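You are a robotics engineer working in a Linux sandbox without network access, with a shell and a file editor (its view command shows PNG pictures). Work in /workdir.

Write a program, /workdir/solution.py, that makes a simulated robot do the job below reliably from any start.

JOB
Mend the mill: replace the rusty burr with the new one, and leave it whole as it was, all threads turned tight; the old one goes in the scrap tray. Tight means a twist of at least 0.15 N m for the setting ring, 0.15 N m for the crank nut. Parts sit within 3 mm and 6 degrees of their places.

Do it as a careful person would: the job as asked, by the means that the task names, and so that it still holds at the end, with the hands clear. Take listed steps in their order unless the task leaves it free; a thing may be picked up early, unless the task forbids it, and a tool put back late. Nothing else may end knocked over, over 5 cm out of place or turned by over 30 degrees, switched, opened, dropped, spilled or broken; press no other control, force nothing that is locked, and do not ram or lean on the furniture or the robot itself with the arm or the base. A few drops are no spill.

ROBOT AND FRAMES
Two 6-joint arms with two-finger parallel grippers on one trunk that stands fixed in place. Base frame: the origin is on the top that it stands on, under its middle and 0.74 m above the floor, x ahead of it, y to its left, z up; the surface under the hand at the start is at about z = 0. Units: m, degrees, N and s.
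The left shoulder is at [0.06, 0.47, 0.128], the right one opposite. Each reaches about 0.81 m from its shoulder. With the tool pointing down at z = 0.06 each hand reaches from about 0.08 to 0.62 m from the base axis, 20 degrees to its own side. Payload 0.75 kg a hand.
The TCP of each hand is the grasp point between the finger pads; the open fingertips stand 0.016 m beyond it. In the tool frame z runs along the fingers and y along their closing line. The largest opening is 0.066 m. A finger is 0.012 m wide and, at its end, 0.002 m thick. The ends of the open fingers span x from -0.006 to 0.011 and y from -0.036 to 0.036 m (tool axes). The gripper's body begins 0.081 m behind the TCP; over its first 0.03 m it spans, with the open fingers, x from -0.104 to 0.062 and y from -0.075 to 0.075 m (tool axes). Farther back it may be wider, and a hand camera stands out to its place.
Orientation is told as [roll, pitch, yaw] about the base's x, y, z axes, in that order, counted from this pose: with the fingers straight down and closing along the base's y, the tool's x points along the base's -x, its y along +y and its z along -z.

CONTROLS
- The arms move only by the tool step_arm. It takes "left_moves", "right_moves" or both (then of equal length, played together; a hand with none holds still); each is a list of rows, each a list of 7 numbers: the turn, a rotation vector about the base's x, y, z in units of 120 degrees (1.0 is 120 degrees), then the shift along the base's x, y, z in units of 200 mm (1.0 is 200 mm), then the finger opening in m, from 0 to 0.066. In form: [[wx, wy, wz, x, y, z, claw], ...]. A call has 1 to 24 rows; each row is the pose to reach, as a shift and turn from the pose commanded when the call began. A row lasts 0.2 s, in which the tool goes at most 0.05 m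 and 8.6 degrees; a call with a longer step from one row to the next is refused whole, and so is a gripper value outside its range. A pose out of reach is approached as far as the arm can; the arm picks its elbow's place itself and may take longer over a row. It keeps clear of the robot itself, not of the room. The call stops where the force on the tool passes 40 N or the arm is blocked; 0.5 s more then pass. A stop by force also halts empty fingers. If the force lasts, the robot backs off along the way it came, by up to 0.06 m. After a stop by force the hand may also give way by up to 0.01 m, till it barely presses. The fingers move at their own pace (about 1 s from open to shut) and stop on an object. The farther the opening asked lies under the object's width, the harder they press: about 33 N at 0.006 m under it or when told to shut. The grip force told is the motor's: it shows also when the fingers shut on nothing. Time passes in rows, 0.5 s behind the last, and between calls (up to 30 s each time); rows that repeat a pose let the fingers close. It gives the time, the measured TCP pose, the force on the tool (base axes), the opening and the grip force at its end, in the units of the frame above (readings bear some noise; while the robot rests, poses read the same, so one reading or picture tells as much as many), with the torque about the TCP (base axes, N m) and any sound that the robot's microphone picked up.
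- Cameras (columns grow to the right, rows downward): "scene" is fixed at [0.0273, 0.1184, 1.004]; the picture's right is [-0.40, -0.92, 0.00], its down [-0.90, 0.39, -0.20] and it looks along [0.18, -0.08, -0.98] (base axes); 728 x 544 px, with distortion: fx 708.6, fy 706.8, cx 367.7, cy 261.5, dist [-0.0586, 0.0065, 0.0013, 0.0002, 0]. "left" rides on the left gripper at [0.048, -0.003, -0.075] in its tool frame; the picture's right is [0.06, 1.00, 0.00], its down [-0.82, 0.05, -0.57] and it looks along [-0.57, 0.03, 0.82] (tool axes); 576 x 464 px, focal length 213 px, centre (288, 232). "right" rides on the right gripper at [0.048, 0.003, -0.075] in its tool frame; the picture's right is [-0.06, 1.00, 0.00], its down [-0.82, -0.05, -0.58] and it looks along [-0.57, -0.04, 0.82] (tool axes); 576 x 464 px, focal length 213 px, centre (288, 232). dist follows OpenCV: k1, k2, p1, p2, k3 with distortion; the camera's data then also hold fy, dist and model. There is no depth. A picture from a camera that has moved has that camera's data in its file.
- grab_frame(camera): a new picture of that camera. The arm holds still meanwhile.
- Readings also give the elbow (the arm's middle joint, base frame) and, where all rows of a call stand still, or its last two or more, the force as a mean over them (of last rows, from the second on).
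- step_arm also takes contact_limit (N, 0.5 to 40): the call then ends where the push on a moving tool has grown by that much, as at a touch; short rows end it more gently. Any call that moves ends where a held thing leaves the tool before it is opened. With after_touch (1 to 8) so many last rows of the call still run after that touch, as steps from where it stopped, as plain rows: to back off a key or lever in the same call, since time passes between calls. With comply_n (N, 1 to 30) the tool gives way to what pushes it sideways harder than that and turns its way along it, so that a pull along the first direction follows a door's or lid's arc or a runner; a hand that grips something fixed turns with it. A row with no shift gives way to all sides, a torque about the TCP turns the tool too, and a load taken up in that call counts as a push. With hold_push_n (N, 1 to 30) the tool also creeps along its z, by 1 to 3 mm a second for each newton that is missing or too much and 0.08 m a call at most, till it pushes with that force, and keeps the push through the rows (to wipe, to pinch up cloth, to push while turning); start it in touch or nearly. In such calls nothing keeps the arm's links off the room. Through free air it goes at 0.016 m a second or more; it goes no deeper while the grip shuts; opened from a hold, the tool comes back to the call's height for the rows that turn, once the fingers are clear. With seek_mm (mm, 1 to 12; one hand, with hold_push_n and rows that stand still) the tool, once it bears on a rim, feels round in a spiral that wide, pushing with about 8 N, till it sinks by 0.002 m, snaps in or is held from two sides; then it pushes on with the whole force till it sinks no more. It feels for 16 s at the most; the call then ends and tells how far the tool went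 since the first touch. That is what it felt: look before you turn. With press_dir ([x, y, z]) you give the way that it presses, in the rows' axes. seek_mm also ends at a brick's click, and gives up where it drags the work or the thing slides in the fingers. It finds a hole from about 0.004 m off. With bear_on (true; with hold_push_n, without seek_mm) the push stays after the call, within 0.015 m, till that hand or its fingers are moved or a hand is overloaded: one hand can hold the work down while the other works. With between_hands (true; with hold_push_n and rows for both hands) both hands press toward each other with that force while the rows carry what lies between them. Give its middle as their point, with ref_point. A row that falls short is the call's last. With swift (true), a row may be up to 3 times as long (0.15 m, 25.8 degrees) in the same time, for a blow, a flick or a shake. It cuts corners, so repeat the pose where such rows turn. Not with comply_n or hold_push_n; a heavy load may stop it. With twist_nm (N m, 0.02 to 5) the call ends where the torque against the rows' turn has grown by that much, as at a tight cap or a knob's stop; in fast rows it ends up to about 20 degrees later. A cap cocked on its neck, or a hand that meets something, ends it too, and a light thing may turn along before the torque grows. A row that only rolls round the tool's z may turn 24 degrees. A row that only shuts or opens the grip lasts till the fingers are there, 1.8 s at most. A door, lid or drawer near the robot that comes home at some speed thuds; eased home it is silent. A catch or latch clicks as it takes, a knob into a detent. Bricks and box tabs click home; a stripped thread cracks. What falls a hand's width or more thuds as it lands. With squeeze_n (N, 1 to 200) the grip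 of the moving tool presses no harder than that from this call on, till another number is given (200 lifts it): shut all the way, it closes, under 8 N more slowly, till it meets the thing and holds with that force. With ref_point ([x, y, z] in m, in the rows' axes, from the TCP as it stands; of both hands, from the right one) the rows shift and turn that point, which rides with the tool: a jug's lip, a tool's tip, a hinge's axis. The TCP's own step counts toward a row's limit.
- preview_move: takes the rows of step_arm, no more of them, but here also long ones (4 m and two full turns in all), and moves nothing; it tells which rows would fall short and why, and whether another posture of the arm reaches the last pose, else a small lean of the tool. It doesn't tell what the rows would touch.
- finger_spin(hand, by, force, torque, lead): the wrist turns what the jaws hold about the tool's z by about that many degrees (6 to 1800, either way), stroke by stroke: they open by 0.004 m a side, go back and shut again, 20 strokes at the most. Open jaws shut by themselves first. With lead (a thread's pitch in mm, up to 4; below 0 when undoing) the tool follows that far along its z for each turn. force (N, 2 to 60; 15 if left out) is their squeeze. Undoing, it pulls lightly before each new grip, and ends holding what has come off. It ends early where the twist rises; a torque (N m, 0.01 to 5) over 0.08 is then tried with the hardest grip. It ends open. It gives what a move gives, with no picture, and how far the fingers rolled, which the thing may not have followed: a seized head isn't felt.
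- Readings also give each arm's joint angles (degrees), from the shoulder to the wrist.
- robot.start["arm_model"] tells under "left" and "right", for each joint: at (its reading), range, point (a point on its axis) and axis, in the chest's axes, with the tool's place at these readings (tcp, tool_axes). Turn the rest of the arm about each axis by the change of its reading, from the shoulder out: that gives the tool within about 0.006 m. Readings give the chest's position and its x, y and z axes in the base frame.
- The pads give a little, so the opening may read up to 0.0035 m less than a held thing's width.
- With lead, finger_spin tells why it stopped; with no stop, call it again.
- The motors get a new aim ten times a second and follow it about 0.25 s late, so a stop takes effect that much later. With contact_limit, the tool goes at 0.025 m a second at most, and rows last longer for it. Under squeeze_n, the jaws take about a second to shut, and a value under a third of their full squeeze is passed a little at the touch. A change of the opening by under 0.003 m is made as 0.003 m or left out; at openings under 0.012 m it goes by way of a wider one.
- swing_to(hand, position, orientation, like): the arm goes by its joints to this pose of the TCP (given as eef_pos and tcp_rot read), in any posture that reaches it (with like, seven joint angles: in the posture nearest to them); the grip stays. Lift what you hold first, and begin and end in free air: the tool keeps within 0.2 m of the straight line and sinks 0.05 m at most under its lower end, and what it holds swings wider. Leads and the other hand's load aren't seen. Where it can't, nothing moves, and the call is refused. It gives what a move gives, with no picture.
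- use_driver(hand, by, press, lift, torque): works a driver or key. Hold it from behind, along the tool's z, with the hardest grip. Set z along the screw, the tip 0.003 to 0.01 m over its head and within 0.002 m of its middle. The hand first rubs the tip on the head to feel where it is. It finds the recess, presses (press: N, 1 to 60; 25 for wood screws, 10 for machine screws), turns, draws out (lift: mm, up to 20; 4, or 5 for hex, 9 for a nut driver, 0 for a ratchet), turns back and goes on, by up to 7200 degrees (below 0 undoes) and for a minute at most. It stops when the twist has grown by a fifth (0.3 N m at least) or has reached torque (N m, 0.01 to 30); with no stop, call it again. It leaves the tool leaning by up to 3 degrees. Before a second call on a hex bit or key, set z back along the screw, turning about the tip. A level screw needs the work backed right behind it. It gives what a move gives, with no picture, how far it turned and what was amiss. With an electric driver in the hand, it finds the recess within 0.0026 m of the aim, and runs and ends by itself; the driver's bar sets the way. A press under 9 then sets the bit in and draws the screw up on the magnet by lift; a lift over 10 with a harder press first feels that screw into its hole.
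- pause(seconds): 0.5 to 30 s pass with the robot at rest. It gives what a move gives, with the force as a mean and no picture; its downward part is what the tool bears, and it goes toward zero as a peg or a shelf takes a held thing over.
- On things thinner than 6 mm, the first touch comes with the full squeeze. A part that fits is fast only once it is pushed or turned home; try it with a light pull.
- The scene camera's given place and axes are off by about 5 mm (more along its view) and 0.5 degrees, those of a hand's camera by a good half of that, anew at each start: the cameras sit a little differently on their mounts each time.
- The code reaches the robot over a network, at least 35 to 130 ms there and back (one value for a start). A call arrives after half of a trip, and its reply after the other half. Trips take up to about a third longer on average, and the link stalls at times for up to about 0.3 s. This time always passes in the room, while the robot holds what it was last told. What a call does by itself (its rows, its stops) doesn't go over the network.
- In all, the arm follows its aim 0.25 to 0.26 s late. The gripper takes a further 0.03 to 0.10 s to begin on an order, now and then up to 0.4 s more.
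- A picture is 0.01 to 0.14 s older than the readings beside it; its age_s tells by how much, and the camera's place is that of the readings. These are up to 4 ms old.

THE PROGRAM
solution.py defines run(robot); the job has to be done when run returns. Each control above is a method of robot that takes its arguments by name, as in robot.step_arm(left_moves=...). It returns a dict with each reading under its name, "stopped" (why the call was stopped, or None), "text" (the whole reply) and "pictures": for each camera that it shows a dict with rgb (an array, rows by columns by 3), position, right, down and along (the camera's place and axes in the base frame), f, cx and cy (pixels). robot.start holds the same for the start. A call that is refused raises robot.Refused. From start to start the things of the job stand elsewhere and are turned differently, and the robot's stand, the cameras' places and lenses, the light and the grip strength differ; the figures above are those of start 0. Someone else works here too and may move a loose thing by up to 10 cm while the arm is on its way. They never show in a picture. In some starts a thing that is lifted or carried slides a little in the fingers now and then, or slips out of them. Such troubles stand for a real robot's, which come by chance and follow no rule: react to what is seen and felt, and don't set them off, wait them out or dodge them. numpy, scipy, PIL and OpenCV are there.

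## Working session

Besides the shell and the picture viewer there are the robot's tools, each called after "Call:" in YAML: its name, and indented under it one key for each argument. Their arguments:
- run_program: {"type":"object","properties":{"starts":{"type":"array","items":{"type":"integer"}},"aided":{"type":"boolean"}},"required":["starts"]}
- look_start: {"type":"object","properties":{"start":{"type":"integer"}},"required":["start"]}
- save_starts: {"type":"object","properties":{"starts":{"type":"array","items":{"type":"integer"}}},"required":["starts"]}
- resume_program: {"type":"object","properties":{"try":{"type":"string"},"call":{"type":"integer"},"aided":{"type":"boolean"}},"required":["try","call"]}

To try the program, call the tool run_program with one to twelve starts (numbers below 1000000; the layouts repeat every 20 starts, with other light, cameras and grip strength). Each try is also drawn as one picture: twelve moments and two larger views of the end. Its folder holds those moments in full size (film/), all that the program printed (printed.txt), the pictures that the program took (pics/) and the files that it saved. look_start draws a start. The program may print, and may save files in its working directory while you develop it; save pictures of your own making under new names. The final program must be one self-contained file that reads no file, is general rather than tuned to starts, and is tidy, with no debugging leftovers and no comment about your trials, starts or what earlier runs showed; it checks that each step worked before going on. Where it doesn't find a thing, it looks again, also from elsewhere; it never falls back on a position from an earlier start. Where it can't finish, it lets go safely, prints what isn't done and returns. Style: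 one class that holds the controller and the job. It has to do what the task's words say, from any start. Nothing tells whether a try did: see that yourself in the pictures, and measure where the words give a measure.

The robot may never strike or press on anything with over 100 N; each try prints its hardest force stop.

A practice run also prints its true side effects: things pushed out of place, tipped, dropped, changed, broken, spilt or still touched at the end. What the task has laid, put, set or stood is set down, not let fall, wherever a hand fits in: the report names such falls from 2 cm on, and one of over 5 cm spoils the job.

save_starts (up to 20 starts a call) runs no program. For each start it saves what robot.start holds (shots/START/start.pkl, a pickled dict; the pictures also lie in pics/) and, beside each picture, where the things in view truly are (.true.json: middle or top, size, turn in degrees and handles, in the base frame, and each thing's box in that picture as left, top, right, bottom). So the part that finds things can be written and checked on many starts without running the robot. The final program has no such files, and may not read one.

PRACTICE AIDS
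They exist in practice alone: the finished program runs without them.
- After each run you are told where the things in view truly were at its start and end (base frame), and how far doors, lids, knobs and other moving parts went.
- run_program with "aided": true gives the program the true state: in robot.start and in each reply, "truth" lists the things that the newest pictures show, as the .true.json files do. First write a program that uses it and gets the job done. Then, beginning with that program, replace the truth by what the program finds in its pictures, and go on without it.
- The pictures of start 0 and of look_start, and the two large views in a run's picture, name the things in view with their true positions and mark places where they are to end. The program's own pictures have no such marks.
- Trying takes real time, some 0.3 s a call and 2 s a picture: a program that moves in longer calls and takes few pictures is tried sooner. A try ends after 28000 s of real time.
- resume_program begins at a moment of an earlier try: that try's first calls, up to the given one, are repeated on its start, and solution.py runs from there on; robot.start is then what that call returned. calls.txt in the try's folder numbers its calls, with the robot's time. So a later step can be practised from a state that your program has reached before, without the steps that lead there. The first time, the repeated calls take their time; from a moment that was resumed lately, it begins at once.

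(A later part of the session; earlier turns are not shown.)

```bash
cd /workdir; sed -n 1,350p src/p5_job.py
```

```text
    # ---- room for the hand

    def is_over(self, name, point, margin=0.0):
        """Whether a point lies over the board or the tray, or within a margin of it."""
        pose = self.tray if name == 'tray' else self.place(name)
        return (np.abs(np.linalg.solve(pose, np.r_[point[:2], 0, 1])[:2]) < HALF_SIZE[name] + margin).all()

    def grounded(self, pose):
        """An upright pose on whatever lies under a pose: the board, the tray's floor or the table."""
        point = pose[:2, 3]
        height = BOARD_TOP if self.is_over('board', point) else TRAY_FLOOR if self.is_over('tray', point) else 0.0
        return frame(*point, height, heading(pose))

    @staticmethod
    def posts_of(name, pose):
        """The upright posts (x, y, radius, top) that stand for a thing."""
        posts = np.reshape(POSTS[name], (-1, 4)) * MM
        return np.insert(apply(pose, posts[:, [0, 1, 3]]), 2, posts[:, 2], axis=1)

    def obstacles(self, without=None):
        """The posts of the robot's trunk and of everything that stands around."""
        things = {**self.standing, **{name: self.place(name) for name in PLACE_VALUES},
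                  **{name: self.seat(name) for name in self.mounted}}
        return np.vstack([(0, 0, 0.03, 1.0)] + [self.posts_of(*thing) for thing in things.items() if thing[0] != without])

    @staticmethod
    def apart(posts, others):
        """The least gap between two sets of posts."""
        return (np.linalg.norm(posts[:, None, :2] - others[:, :2], axis=2) - posts[:, 2:3] - others[:, 2]).min()

    @staticmethod
    def room(pose, opening, posts):
        """The least sideways gap between the hand at a pose and the posts."""
        x, y, z = apply(np.linalg.inv(pose), np.c_[posts[:, :2], np.minimum(posts[:, 3], pose[2, 3] + 0.12)]).T
        up = FINGERTIP - z
        body = up > 0.085
        beyond = np.maximum(np.where(body, -0.104, -0.006 - 0.2 * up) - x, x - np.where(body, 0.062, 0.011 + 0.2 * up))
        beside = np.abs(y) - np.where(body, 0.075, opening / 2 + 0.003 + 0.5 * up)
        return (np.hypot(beyond.clip(0), beside.clip(0)) - posts[:, 2])[up > -0.005].min()

    def free_spot(self, hand, name, posts):
        """The pose on the board that leaves the held part and the hand the most room among the posts."""
        best = -1.0, None
        for x in np.arange(-0.08, 0.081, 0.01):
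            for y in np.arange(-0.06, 0.061, 0.01):
                place = self.place('board') @ frame(x, y, BOARD_TOP)
                if not 0.2 < self.distance(hand, place) < 0.5 or np.linalg.norm((place - self.mill())[:2, 3]) < 0.18:
                    continue
                for roll in np.arange(-120, 121, 30) * DEG:
                    pose = frame(*place[:3, 3], self.bearing(hand, place) + roll)
                    own = self.posts_of(name, pose)
                    if all(self.is_over('board', post, -0.025) for post in own):
                        space = min(self.apart(own, posts), 0.03,
                                    self.room(self.tool_for(hand, pose), WIDTH[name] + 0.016, posts))
                        best = max(best, (space + 0.04 * np.hypot(x, y) - 0.002 * abs(roll), pose),
                                   key=lambda result: result[0])
        if best[0] < 0.004:
            raise RuntimeError(f'the board has no room for the {name}')
        return best[1]

    # ---- finding things

    def views_around(self):
        """Views of the table, first by the scene camera and then by the hands from more and more places."""
        for hand in SIDE:
            self.park(hand)
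        yield self.look('scene')
        for hand in ('right', 'left'):
            for x, y in ((0.28, 0.26), (0.28, 0.08), (0.16, 0.2)):
                self.travel(hand, self.pointing_down((x, -SIDE[hand] * y, 0.26), 0.0))
                yield self.look(hand)
            self.park(hand)

    def spot_all(self):
        """The poses of the mill, the board and the tray."""
        found = {}
        for view in self.views_around():
            for name in sorted({'mill', 'board', 'tray'} - set(found)):
                pose = self.spot(view, name)
                if pose is not None:
                    found[name] = pose
            if len(found) == 3:
                return found
        raise RuntimeError('the mill, the board or the tray is not to be seen')

    def survey(self):
        """Find the mill, the board and the tray, calibrate the right arm, and find the new burr."""
        self.tray = None
        found = self.spot_all()
        self.park('left')
        for name in PLACE_VALUES:
            self.set_place(name, found[name])
        self.spread[30:, 30:] += np.tile(np.diag([0.01, 0.01, 0.0]) ** 2, (2, 2))
        self.calibrate('right')
        shift = np.mean([self.place(name)[:3, 3] - found[name][:3, 3] for name in PLACE_VALUES], axis=0)
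        self.scene_shift = self.scene_shift + shift
        self.tray = frame(*shift) @ found['tray']
        self.search_for('right', 'new burr', self.place('board'), 0.24)

    def survey_again(self):
        """Note where the mill, the board and the tray stand now, in case they have been moved."""
        found = self.spot_all()
        self.park('left')
        self.tray = found['tray']
        for name in PLACE_VALUES:
            change = gap(self.place(name), found[name])
            if np.hypot(*change[:2]) > 0.008 or abs(np.sin(change[5])) > 3 * DEG:
                self.set_place(name, found[name])

    def search_for(self, hand, name, around, span):
        """Search round a pose for a standing part, from one view after another, till a close look confirms it."""
        taken = self.obstacles(name)
        for view in self.views_around():
            for score, pose in self.search(view, name, frame(*around[:2, 3], BOARD_TOP), span):
                post = np.array([[*pose[:2, 3], 0.01, 0.0]])
                if score > 0.18 and self.apart(post, taken) > -0.006 and self.can_visit(hand, pose):
                    self.note(name, view, pose, score)
                    self.park('left' if hand == 'right' else 'right')
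                    if self.inspect(hand, name, self.grounded(pose)):
                        return
                    taken = np.vstack([taken, post])
        raise RuntimeError(f'the {name} is not to be seen')

    def locate(self, hand, name):
        """Measure a standing part's pose; if it has gone from its place, search for it."""
        if not self.inspect(hand, name, self.standing[name]):
            self.survey_again()
            self.search_for(hand, name, self.standing[name], 0.2)

    def inspect(self, hand, name, guess):
        """Look at a standing part from two sides and note its pose; tells whether it was there."""
        if np.linalg.norm((guess - self.mill())[:2, 3]) < 0.1:
            return False
        self.fingers(hand, OPEN)
        yaw, _ = self.approach(hand, name, guess)
        aside = yaw - np.copysign(150 * DEG, wrap(yaw - self.bearing(hand, guess)))
        height = 0.11 if np.linalg.norm((guess - self.mill())[:2, 3]) > 0.17 else 0.21
        self.travel(hand, self.reachable(hand, self.pointing_down((*guess[:2, 3], height), aside)))
        views = [self.look(hand)]
        self.track(views[0], 'board', 2 * MM, DEG)
        score, guess = self.search(views[0], name, self.grounded(guess), 0.025)[0]
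        self.note('inspect ' + name, views[0], guess, score)
        if score < 0.12:
            return False
        yaw, _ = self.approach(hand, name, self.grounded(guess))
        self.move(hand, *(self.reachable(hand, self.pointing_down((*guess[:2, 3], z), yaw)) for z in (height, 0.08)), rest=1)
        views.append(self.look(hand))
        self.track(views[1], 'board')
        self.place_camera(views[0])
        pose, quality = self.measure(views, name, self.grounded(guess))
        self.note('inspected ' + name, views[1], pose, quality, views=views)
        if quality > 0.35:
            self.standing[name] = pose
        return quality > 0.35

    def measure(self, views, name, guess):
        """A standing part's pose from close views, and how well it fits. It may lean on an edge or a peg."""
        results = []
        for leans, stance in enumerate([np.eye(4)] + TILTS):
            start = self.scan(views[-1], SHAPES[name], guess @ stance, 0.012)[0][1]
            spread = self.about(GRASP[name] / 2, [2 * MM, 2 * MM, (4 if leans else 1.5) * MM,
                                                  *[(5 if leans else 1) * DEG] * 2, 3 * DEG])
            pose, quality, _ = self.fit(views, SHAPES[name], start, spread, (6, 4, 3, 2, 1.5))
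            results.append((pose, quality - 0.1) if leans else (frame(*pose[:3, 3], heading(pose)), quality))
            if results[0][1] > 0.6:
                break
        return max(results, key=lambda result: result[1])

    @staticmethod
    def about(height, spreads):
        """The covariance of a part's pose, from the spreads of its shift and its turn about a point of its axis."""
        lever = np.eye(6)
        lever[0, 4], lever[1, 3] = -height, height
        return lever @ np.diag(spreads) ** 2 @ lever.T

    # ---- holding things

    def tool_for(self, hand, pose):
        """The tool pose that puts the held part at a pose."""
        return self.reachable(hand, pose @ np.linalg.inv(self.held[hand][1]), pose[:3, 3])

    def held_pose(self, hand):
        """Where the held part is now."""
        return self.tool(hand) @ self.held[hand][1]

    def yaw_at(self, hand, name, mill):
        """The way that the hand faces when it handles a part at the mill."""
        return heading(mill) if name == 'crank' else self.bearing(hand, mill)

    def lean_for(self, hand, name, mill):
        """The lean with which a part has to be held, so that the arm can lift it over the shaft's tip."""
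        point, yaw = (*mill[:2, 3], SHAFT_TOP + 0.010 + GRASP[name]), self.yaw_at(hand, name, mill)
        leans = np.arange(0, 25) * DEG * np.sign(np.cos(yaw - self.bearing(hand, mill)))
        return next((lean for lean in leans if self.stretch(hand, self.pointing_down(point, yaw, lean)) <= REACH), leans[-1])

    def grasp(self, name, pose, yaw, lean):
        """The tool pose that grips a part with the hand turned to a yaw; the fingertips stay clear of the ground."""
        height = max(GRASP[name], FINGERTIP + (0.0025 if pose[2, 3] < 0.03 else 0.0))
        return pose @ self.pointing_down((0, 0, height), yaw - heading(pose), lean)

    def approach(self, hand, name, pose):
        """The yaw and lean with which the hand best takes a standing part."""
        lean = 0.0 if name == 'rusty burr' else self.lean_for(hand, name, self.mill())
        if name == 'crank':
            return heading(pose), lean
        bearing, posts = self.bearing(hand, pose), self.obstacles(name)
        return bearing + max(np.arange(-135, 136, 15) * DEG, key=lambda roll: min(
            self.room(self.grasp(name, pose, bearing + roll, lean), WIDTH[name] + 0.018, posts), 0.02) - 0.001 * abs(roll)), lean

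    def grips(self, hand, name):
        """Whether the fingers stand as far apart as a part is wide."""
        return abs(self.reading[hand + '_width'] - WIDTH[name]) < 0.0035

    def shut_on(self, hand, name, squeeze):
        """Shut the fingers and check that the part is between them."""
        self.fingers(hand, 0.0, squeeze_n=squeeze)
        if not self.grips(hand, name):
            raise RuntimeError(f'the {name} is not between the fingers')

    def take_hold(self, hand, name, pose):
        """Note that the fingers have a part that was at a pose; the pads have centred it."""
        upright = self.tool(hand) @ FINGERS_DOWN
        if name != 'crank':
            pose = pose @ frame(yaw=heading(upright) - heading(pose))
        self.held[hand] = name, FINGERS_DOWN @ twist(gap(upright, pose) * (1, 0, 1, 0, 1, 1))
        self.standing.pop(name, None)
        if name in self.mounted:
            self.mounted.remove(name)

    def check_hold(self, hand, view):
        """Measure how the held part sits in the fingers, where it may have slid or tilted."""
        name, in_hand = self.held[hand]
        if not self.grips(hand, name):
            raise RuntimeError(f'the {name} has slipped out of the fingers')
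        guess, pivot = view['tool'] @ in_hand, frame(z=GRASP[name] - 0.008)
        spread = self.about(pivot[2, 3], [1.0 * MM, 0.2 * MM, 0.7 * MM, 0.3 * DEG, 0.7 * DEG, 2 * DEG])
        pose, quality, _ = self.fit([view], SHAPES[name], guess, spread)
        for x, z, tilt in SLIDES:
            slid = guess @ pivot @ twist([x * MM, 0, z * MM, 0, tilt * DEG, 0]) @ np.linalg.inv(pivot)
            other, other_quality, _ = self.fit([view], SHAPES[name], slid, 4 * spread)
            if other_quality - 0.15 > quality:
                pose, quality = other, other_quality - 0.15
        self.note('held ' + name, view, pose, quality, change=gap(guess, pose))
        if quality > 0.35:
            self.held[hand] = name, np.linalg.solve(view['tool'], pose)

    def release(self, hand, name):
        """Ease the arm where it is and open the fingers a little round a part."""
        self.aim[hand] = self.motors(hand)
        self.ease(hand)
        self.fingers(hand, WIDTH[name] + 0.016)

    def let_go(self, hand):
        """Leave the held part where it is and draw the fingers up."""
        name, _ = self.held[hand]
        self.held[hand] = None
        self.release(hand, name)
        self.rise(hand, self.tool(hand)[2, 3] + 0.04)

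    def slide(self, hand, place, end, pace=0.006, lag=0.006):
        """Move the held part up or down over a place till its foot is at a height or bears on something.

        Returns the foot's height.
        """
        foot = self.held_pose(hand)[2, 3]
        heights = np.linspace(foot, end, 2 + int(abs(end - foot) / pace))[1:]
        forces = []
        for height in heights:
            self.move(hand, self.tool_for(hand, frame(z=height - place[2, 3]) @ place), pace=pace * 1.5)
            foot = self.held_pose(hand)[2, 3]
            forces.append(self.reading[hand + '_contact_force'][2])
            self.note('slide', None, self.held_pose(hand), 0, goal=height, hand=hand)
            if foot - height > lag and end < heights[0] or forces[-1] - max(forces[0], 0.0) > 10:
                break
        return foot

    def pick_up(self, hand, name):
        """Take a standing part, held so that it can go onto the shaft."""
        self.locate(hand, name)
        pose = self.standing[name]
        grasp = self.grasp(name, pose, *self.approach(hand, name, pose))
        above = grasp @ frame(z=-0.02)
        self.fingers(hand, WIDTH[name] + 0.018)
        self.move(hand, above)
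        self.settle(hand, above, 1 * MM)
        self.move(hand, *self.line(above, grasp), pace=0.005)
        self.settle(hand, grasp)
        self.shut_on(hand, name, SQUEEZE[name])
        self.take_hold(hand, name, pose)
        self.rise(hand, 0.115)
        self.check_hold(hand, self.look(hand))

    def over_free_spot(self, hand, name):
        """Bring the held part over a bare spot of the board; returns its pose there."""
        posts = self.obstacles()
        for _ in range(5):
            pose = self.free_spot(hand, name, posts)
            self.travel(hand, self.tool_for(hand, frame(z=0.065) @ pose))
            on_board = np.linalg.solve(self.place('board'), pose)
            view = self.watch(hand, 'board')
            self.check_hold(hand, view)
            pose = self.place('board') @ on_board
            if self.is_bare(view, self.posts_of(name, pose)):
                return pose
            posts = np.vstack([posts, self.posts_of(name, pose)])
        raise RuntimeError(f'the board has no bare spot for the {name}')

    def over_tray(self, hand):
        """Bring the held part over the middle of the tray; returns its pose there."""
        self.travel(hand, self.tool_for(hand, frame(*self.tray[:2, 3], 0.07, self.bearing(hand, self.tray))))
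        view = self.look(hand)
        self.check_hold(hand, view)
        spread = np.diag([0.008, 0.008, 0.003, DEG, DEG, 2 * DEG]) ** 2
        tray, quality, _ = self.match(self.past_load(view), SHAPES['tray'], self.tray, spread)
        self.note('tray', view, tray, quality)
        if quality < 0.35:
            raise RuntimeError('the tray is not where it was')
        return frame(*tray[:2, 3], TRAY_FLOOR, self.bearing(hand, tray))

    def put_down(self, hand, name):
        """Stand the held part on the board, or the rusty burr in the tray."""
        pose = self.over_tray(hand) if name == 'rusty burr' else self.over_free_spot(hand, name)
        self.move(hand, *self.line(self.tool(hand), self.tool_for(hand, frame(z=0.011) @ pose)), pace=0.012)
        if all(self.slide(hand, pose, pose[2, 3] - 0.008, 0.002, lag) > pose[2, 3] + 0.007 for lag in (0.003, 0.006)):
            raise RuntimeError(f'something lies under the {name}')
        self.note('down ' + name, None, self.held_pose(hand), 0)
        self.standing[name] = self.grounded(self.held_pose(hand))
        self.let_go(hand)

    # ---- the shaft

    def on_shaft(self, hand, height):
        """The held part's pose with its foot on the shaft's axis at a height."""
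        name, _ = self.held[hand]
        return frame(*self.mill()[:2, 3], height, heading(self.seat(name) if name == 'crank' else self.held_pose(hand)))

    def hover(self, hand, name, turn=0.0):
        """Go over the mill with the fingers open, ready for a part, and look at it; returns the view."""
        self.fingers(hand, OPEN)
        pose = self.pointing_down((*self.mill()[:2, 3], 0.205), self.yaw_at(hand, name, self.mill()) + turn)
        self.travel(hand, self.reachable(hand, pose))
        return self.watch(hand)

    def check_seat(self, hand, name):
        """See that the topmost part sits in the mill, from more sides if need be; if it does not, it counts as lost."""
        for turn in np.array([0, 50, -50]) * DEG:
            if self.sits(self.hover(hand, name, turn), name):
                return
        self.mounted.remove(name)
```

```bash
cd /workdir; sed -n 351,700p src/p5_job.py
```

```text
        self.standing[name] = self.mill()
        raise RuntimeError(f'the {name} does not sit in the mill')

    def look_at_crank(self, hand):
        """Measure how far the crank on the mill is turned from its place; returns its pose."""
        view = self.behind(self.hover(hand, 'crank'), [('nut', self.seat('nut'))] if 'nut' in self.mounted else [])
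        place = self.mill() @ frame(z=SEAT['crank'])
        guess = self.scan(view, SHAPES['crank'], place, 1 * MM, np.arange(-75, 76) * DEG)[0][1]
        spread = np.diag([0.5 * MM, 0.5 * MM, 1 * MM, 1 * DEG, 4 * DEG, 2 * DEG]) ** 2
        pose, quality, _ = self.fit([view], SHAPES['crank'], frame(*place[:3, 3], heading(guess)), spread)
        self.note('crank', view, pose, quality)
        if quality < 0.3:
            raise RuntimeError('the crank does not show on the mill')
        self.crank_turn = wrap(heading(pose) - heading(self.mill()))
        return pose

    def set_crank(self, hand):
        """Bring the loose crank to its lead by closing the fingers on its knob, till they all but touch it."""
        self.look_at_crank(hand)
        for _ in range(9):
            if abs(CRANK_LEAD - self.crank_turn) < 1.5 * DEG:
                return
            self.crank_turn += np.clip(CRANK_LEAD - self.crank_turn, -10 * DEG, 10 * DEG)
            above, pose = (self.reachable(hand, self.seat('crank') @ self.pointing_down(KNOB + (0, 0, z), 0.0))
                           for z in (0.035, 0.008))
            self.move(hand, above, pose, pace=0.02)
            self.settle(hand, pose, 0.7 * MM)
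            self.fingers(hand, 0.025)
            self.fingers(hand, OPEN)
            self.move(hand, above)
            self.look_at_crank(hand)

    def grip_in_mill(self, hand, name, lean):
        """Grip a part where it sits in the mill, leaning by so much; returns the part's pose."""
        if name == 'crank':
            on_mill = np.linalg.solve(self.look_at_crank(hand), self.mill())
        else:
            self.hover(hand, name)
            on_mill = np.linalg.solve(self.seat(name), self.mill())
        yaw = self.yaw_at(hand, name, self.seat(name))
        self.fingers(hand, WIDTH[name] + 0.016)
        grasp = self.grasp(name, self.seat(name), yaw, lean)
        above = self.reachable(hand, frame(z=0.192 - grasp[2, 3]) @ grasp)
        self.move(hand, above)
        self.settle(hand, above, 1 * MM)
        self.move(hand, *self.line(above, grasp), pace=0.012)
        self.watch(hand)
        self.settle(hand, self.grasp(name, self.seat(name), yaw, lean))
        self.shut_on(hand, name, SQUEEZE[name])
        return self.mill() @ np.linalg.inv(on_mill)

    def lift_off(self, hand):
        """Draw the held part up off the shaft."""
        name, _ = self.held[hand]
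        place = self.on_shaft(hand, SHAFT_TOP + (0.016 if name == 'crank' else 0.010))
        self.slide(hand, place, place[2, 3], pace=0.008)
        self.settle(hand, self.tool_for(hand, place), 1.5 * MM)
        self.check_hold(hand, self.watch(hand))

    def slip_on(self, hand, name):
        """Put the held part over the shaft's tip and down to its seat, or to the start of its thread."""
        if name in THREAD:
            self.unscrewed[name] = THREAD[name]
        if name == 'crank':
            self.crank_turn = 0.0
        rest = self.seat(name)[2, 3]
        place = frame(*self.mill()[:2, 3], SHAFT_TOP + 0.018, self.yaw_at(hand, name, self.mill()))
        self.travel(hand, self.tool_for(hand, place))
        for offset in np.array([(0, 0), (1.5, 0), (-1.5, 0), (0, 1.5), (0, -1.5), (3, 0), (-3, 0)]) * MM:
            self.check_hold(hand, self.watch(hand))
            place = self.on_shaft(hand, SHAFT_TOP + 0.005) @ frame(*offset)
            self.move(hand, self.tool_for(hand, place))
            self.settle(hand, self.tool_for(hand, place))
            if self.slide(hand, place, rest - 0.004) < min(rest + 0.004, SHAFT_TOP - 0.0035):
                self.mounted.append(name)
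                self.let_go(hand)
                return
            self.slide(hand, place, SHAFT_TOP + 0.010)
        raise RuntimeError(f'the {name} does not go onto the shaft')

    # ---- threads

    def wrist_roll(self, hand):
        """How far the hand is turned anticlockwise from the middle of its range."""
        return -SIDE[hand] * self.aim[hand][5]

    def torque(self, hand):
        """The twist that the tool feels, anticlockwise seen from above."""
        return self.reading[hand + '_torque'][2]

    def grip_thread(self, hand, name, roll, squeeze):
        """Take a new grip on the nut or the ring with the wrist at a roll; returns the grip's height on the part.

        A grip off the wrist's axis would drag the mill round, so it is taken again. It centres best with
        the fingers closing across the arm, the way that the arm yields most easily.
        """
        height = self.seat(name)[2, 3] + GRASP[name]

        def grasp(higher=0.0, turn=roll):
            yaw = self.bearing(hand, self.mill()) + turn
            return self.reachable(hand, self.pointing_down((*self.mill()[:2, 3], height + higher), yaw))

        for _ in range(4):
            self.release(hand, name)
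            self.move(hand, *self.line(self.tool(hand), grasp(0.002, self.wrist_roll(hand))), pace=0.012)
            self.roll(hand, roll - self.wrist_roll(hand))
            self.renew(hand)
            self.watch(hand)
            self.settle(hand, grasp())
            self.aim[hand] = self.motors(hand)
            self.shut_on(hand, name, squeeze)
            back, _, down = apply(np.linalg.solve(grasp(), self.tool(hand)), PADS) - PADS
            self.note('grip', None, None, 0, hand=hand, goal=height, back=back * 1e3, down=down * 1e3)
            if -0.0018 < back < 0.0012 and -0.003 < down < 0.004:
                break
        self.aim[hand] = self.motors(hand)
        return self.tool(hand)[2, 3] - self.seat(name)[2, 3]

    def turn_thread(self, hand, name, angle):
        """Turn the gripped nut or ring, anticlockwise seen from above, and keep count."""
        self.roll(hand, angle)
        self.unscrewed[name] += angle
        self.note('turn', None, None, 0, hand=hand, turned=self.unscrewed[name])

    def shift_aim(self, hand, height):
        """Let the arm aim a little higher or lower; against something firm, it pushes about 1 N a millimetre."""
        self.aim[hand] = self.solve(hand, frame(z=height) @ self.chain(hand, self.aim[hand])[0], self.aim[hand])

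    def run_along(self, hand, name, angle, height):
        """Turn the loose nut or ring a little, with the hand aiming at a height over its foot.

        The arm first yields to where the part has led it, or a grip off the axis would walk the mill round.
        """
        self.aim[hand] = np.r_[self.motors(hand)[:5], self.aim[hand][5]]
        self.shift_aim(hand, self.seat(name)[2, 3] + height - self.tool(hand)[2, 3])
        self.turn_thread(hand, name, angle)

    def draw_back(self, hand, name):
        """Open the fingers round the nut or the ring and draw them up."""
        self.release(hand, name)
        self.rise(hand, 0.205)

    def comes_free(self, hand, name, grip_height):
        """Try whether the unscrewed part lifts off; if the mill comes along, set it back."""
        self.shut_on(hand, name, SQUEEZE[name])
        level = self.tool(hand)[2, 3]
        for _ in range(5):
            self.shift_aim(hand, 0.003)
            self.ease(hand)
            if self.tool(hand)[2, 3] - level > 0.003:
                break
        view = self.behind(self.look(hand), [(name, self.seat(name))])
        spread = np.diag([1 * MM, 1 * MM, 3 * MM, 2 * DEG, 2 * DEG, 2 * DEG]) ** 2
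        mill, quality, _ = self.fit([view], SHAPES['mill'], self.mill(), spread, (6, 4, 3, 2, 1.5))
        self.note('lifted mill', view, mill, quality, hand=hand, goal=level)
        if self.tool(hand)[2, 3] - level > 0.003 and mill[2, 3] < 0.002:
            self.take_hold(hand, name, frame(*self.mill()[:2, 3], self.tool(hand)[2, 3] - grip_height))
            return True
        self.move(hand, frame(z=level - self.tool(hand)[2, 3] - 0.002) @ self.tool(hand), rest=1)
        return False

    def unscrew(self, hand, name):
        """Break the nut or the ring loose with the hardest grip, then undo it stroke by stroke till it comes off."""
        self.hover(hand, name)
        if self.unscrewed[name] < 45 * DEG:
            self.grip_thread(hand, name, -20 * DEG, 200)
            self.shift_aim(hand, -0.008)
            for _ in range(3):
                self.turn_thread(hand, name, 15 * DEG)
        for _ in range(14):
            goal = max(THREAD[name] + 90 * DEG, self.unscrewed[name] + 50 * DEG)
            grip_height = self.grip_thread(hand, name, -ROLL_LIMIT, LIGHT_SQUEEZE)
            while (step := min(ROLL_LIMIT - self.wrist_roll(hand), goal - self.unscrewed[name], ROLL_STEP)) > DEG:
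                self.run_along(hand, name, step, grip_height - 0.002)
            if self.unscrewed[name] > THREAD[name] + 30 * DEG and self.comes_free(hand, name, grip_height):
                return
        raise RuntimeError(f'the {name} does not come off its thread')

    def screw_down(self, hand, name, short=-np.inf):
        """Run the nut or the ring down its thread till it seats, or till it is so far short of its seat."""
        self.hover(hand, name)
        for _ in range(14):
            if self.unscrewed[name] < short + DEG:
                return
            squeeze = LIGHT_SQUEEZE if self.unscrewed[name] > 2 * np.pi else SQUEEZE[name]
            grip_height = self.grip_thread(hand, name, ROLL_LIMIT, squeeze)
            while self.wrist_roll(hand) > 5 * DEG - ROLL_LIMIT and self.unscrewed[name] > short + DEG:
                step = np.clip(self.unscrewed[name] - 100 * DEG, 10 * DEG, ROLL_STEP)
                self.run_along(hand, name, -min(step, self.wrist_roll(hand) + ROLL_LIMIT), grip_height - 0.005)
                if self.torque(hand) > 0.14 and self.unscrewed[name] < np.pi:
                    self.unscrewed[name] = 0.0
                    return
        raise RuntimeError(f'the {name} does not seat')

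    def tighten(self, hand, name):
        """Turn the seated nut or ring tight, bearing down so that the mill stays put.

        The twist that is read holds up to 0.06 N m of the arm's friction. A weak grip slips at a lower twist.
        """
        self.grip_thread(hand, name, 15 * DEG, 200)
        self.shift_aim(hand, -0.012)
        felt = []
        for _ in range(20):
            self.turn_thread(hand, name, -6 * DEG)
            felt.append(self.torque(hand))
            if len(felt) > 1 and np.mean(felt[-2:]) > 0.29 or len(felt) > 9 and np.mean(felt[-5:]) > 0.22:
                self.unscrewed[name] = 0.0
                return
        raise RuntimeError(f'the {name} does not get tight')

    # ---- the job

    def take_off(self, name):
        """Take a part off the mill and stand it on the board."""
        hand = 'right'
        if name in THREAD and name in self.mounted:
            self.unscrew(hand, name)
        elif name in self.mounted:
            self.take_hold(hand, name, self.grip_in_mill(hand, name, self.lean_for(hand, name, self.mill())))
        elif not self.held[hand]:
            self.locate(hand, name)
            return
        if self.is_at_shaft(hand):
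            self.lift_off(hand)
        self.put_down(hand, name)
        score, _ = self.search(self.look(hand), name, self.standing[name], 0.012)[0]
        self.note('there ' + name, None, None, 0, score=score)
        if score < 0.12:
            self.locate(hand, name)

    def is_at_shaft(self, hand):
        """Whether the held part is round the shaft or right above it."""
        return np.linalg.norm((self.held_pose(hand) - self.mill())[:2, 3]) < 0.008

    def scrap(self):
        """Lift the rusty burr out of the mill with the left hand and stand it in the tray."""
        hand, name = 'left', 'rusty burr'
        self.park('right')
        if name in self.mounted:
            self.calibrate(hand)
            self.take_hold(hand, name, self.grip_in_mill(hand, name, self.lean_for(hand, name, self.mill())))
            self.lift_off(hand)
        elif not self.held[hand] and not self.is_scrapped():
            self.pick_up(hand, name)
        if self.held[hand]:
            self.put_down(hand, name)
        self.park(hand)
        if not self.is_scrapped():
            raise RuntimeError('the rusty burr does not show in the tray')

    def put_on(self, name):
        """Fetch a part and put it on the shaft; one that is still held from a failed try is gripped anew."""
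        hand = 'right'
        if self.held[hand]:
            self.put_down(hand, name)
        if name not in self.mounted:
            self.pick_up(hand, name)
            self.slip_on(hand, name)
        self.check_seat(hand, name)

    def screw_tight(self, name):
        """Screw the ring or the nut down and tight. The crank is set straight just before the nut clamps it."""
        hand = 'right'
        if name == 'nut' and self.unscrewed[name] > 0:
            self.screw_down(hand, name, 40 * DEG)
            self.draw_back(hand, name)
            self.set_crank(hand)
        self.screw_down(hand, name)
        self.tighten(hand, name)
        self.draw_back(hand, name)

    def finish(self):
        """Look the mill over and take the hands away."""
        self.look_at_crank('right')
        self.park('right')
        if abs(self.crank_turn) > 6 * DEG:
            raise RuntimeError('the crank is askew')

    def steps(self):
        """The job, step by step: what is to be done, and the call that does it."""
        steps = [('find the things', self.survey)]
        steps += [(f'take off the {name}', self.take_off, name) for name in ('nut', 'crank', 'ring', 'spring')]
        steps.append(('scrap the rusty burr', self.scrap))
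        for name in ('new burr', 'spring', 'ring', 'crank', 'nut'):
            steps.append((f'put on the {name}', self.put_on, name))
            if name in THREAD:
                steps.append((f'screw the {name} tight', self.screw_tight, name))
        return steps + [('leave the crank straight', self.finish)]

    def recover(self):
        """After a mishap: note what has slipped from the fingers, draw the hands up and look round again."""
        for hand in SIDE:
            if self.held[hand] and not self.grips(hand, self.held[hand][0]):
                name = self.held[hand][0]
                if self.is_at_shaft(hand):
                    self.mounted.append(name)
                else:
                    self.standing[name] = self.grounded(self.held_pose(hand))
                self.held[hand] = None
            self.aim[hand] = self.motors(hand)
            if not self.held[hand] and self.opening[hand] == 0:
                self.fingers(hand, self.reading[hand + '_width'] + 0.016)
            self.rise(hand, TRAVEL)
        if self.tray is not None:
            self.survey_again()

    def attempt(self, action, *arguments):
        """Do a step, with more tries after a mishap; tells whether it got done."""
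        for tries in range(5):
            try:
                if tries:
                    self.recover()
                action(*arguments)
                return True
            except (RuntimeError, np.linalg.LinAlgError, self.robot.Refused) as trouble:
                print(f'Trouble: {trouble}')
        return False

    def give_up(self):
        """Set down what is held and take the hands away."""
        self.recover()
        for hand in SIDE:
            if self.held[hand]:
                self.put_down(hand, self.held[hand][0])
            self.park(hand)

    def mend(self):
        """Do the job, or say what is left of it."""
        steps = self.steps()
        while steps and self.attempt(*steps[0][1:]):
            steps.pop(0)
        if steps:
            self.attempt(self.give_up)
            print('Not done:', ', '.join(step[0] for step in steps))


def run(robot):
    MillMender(robot).mend()
```

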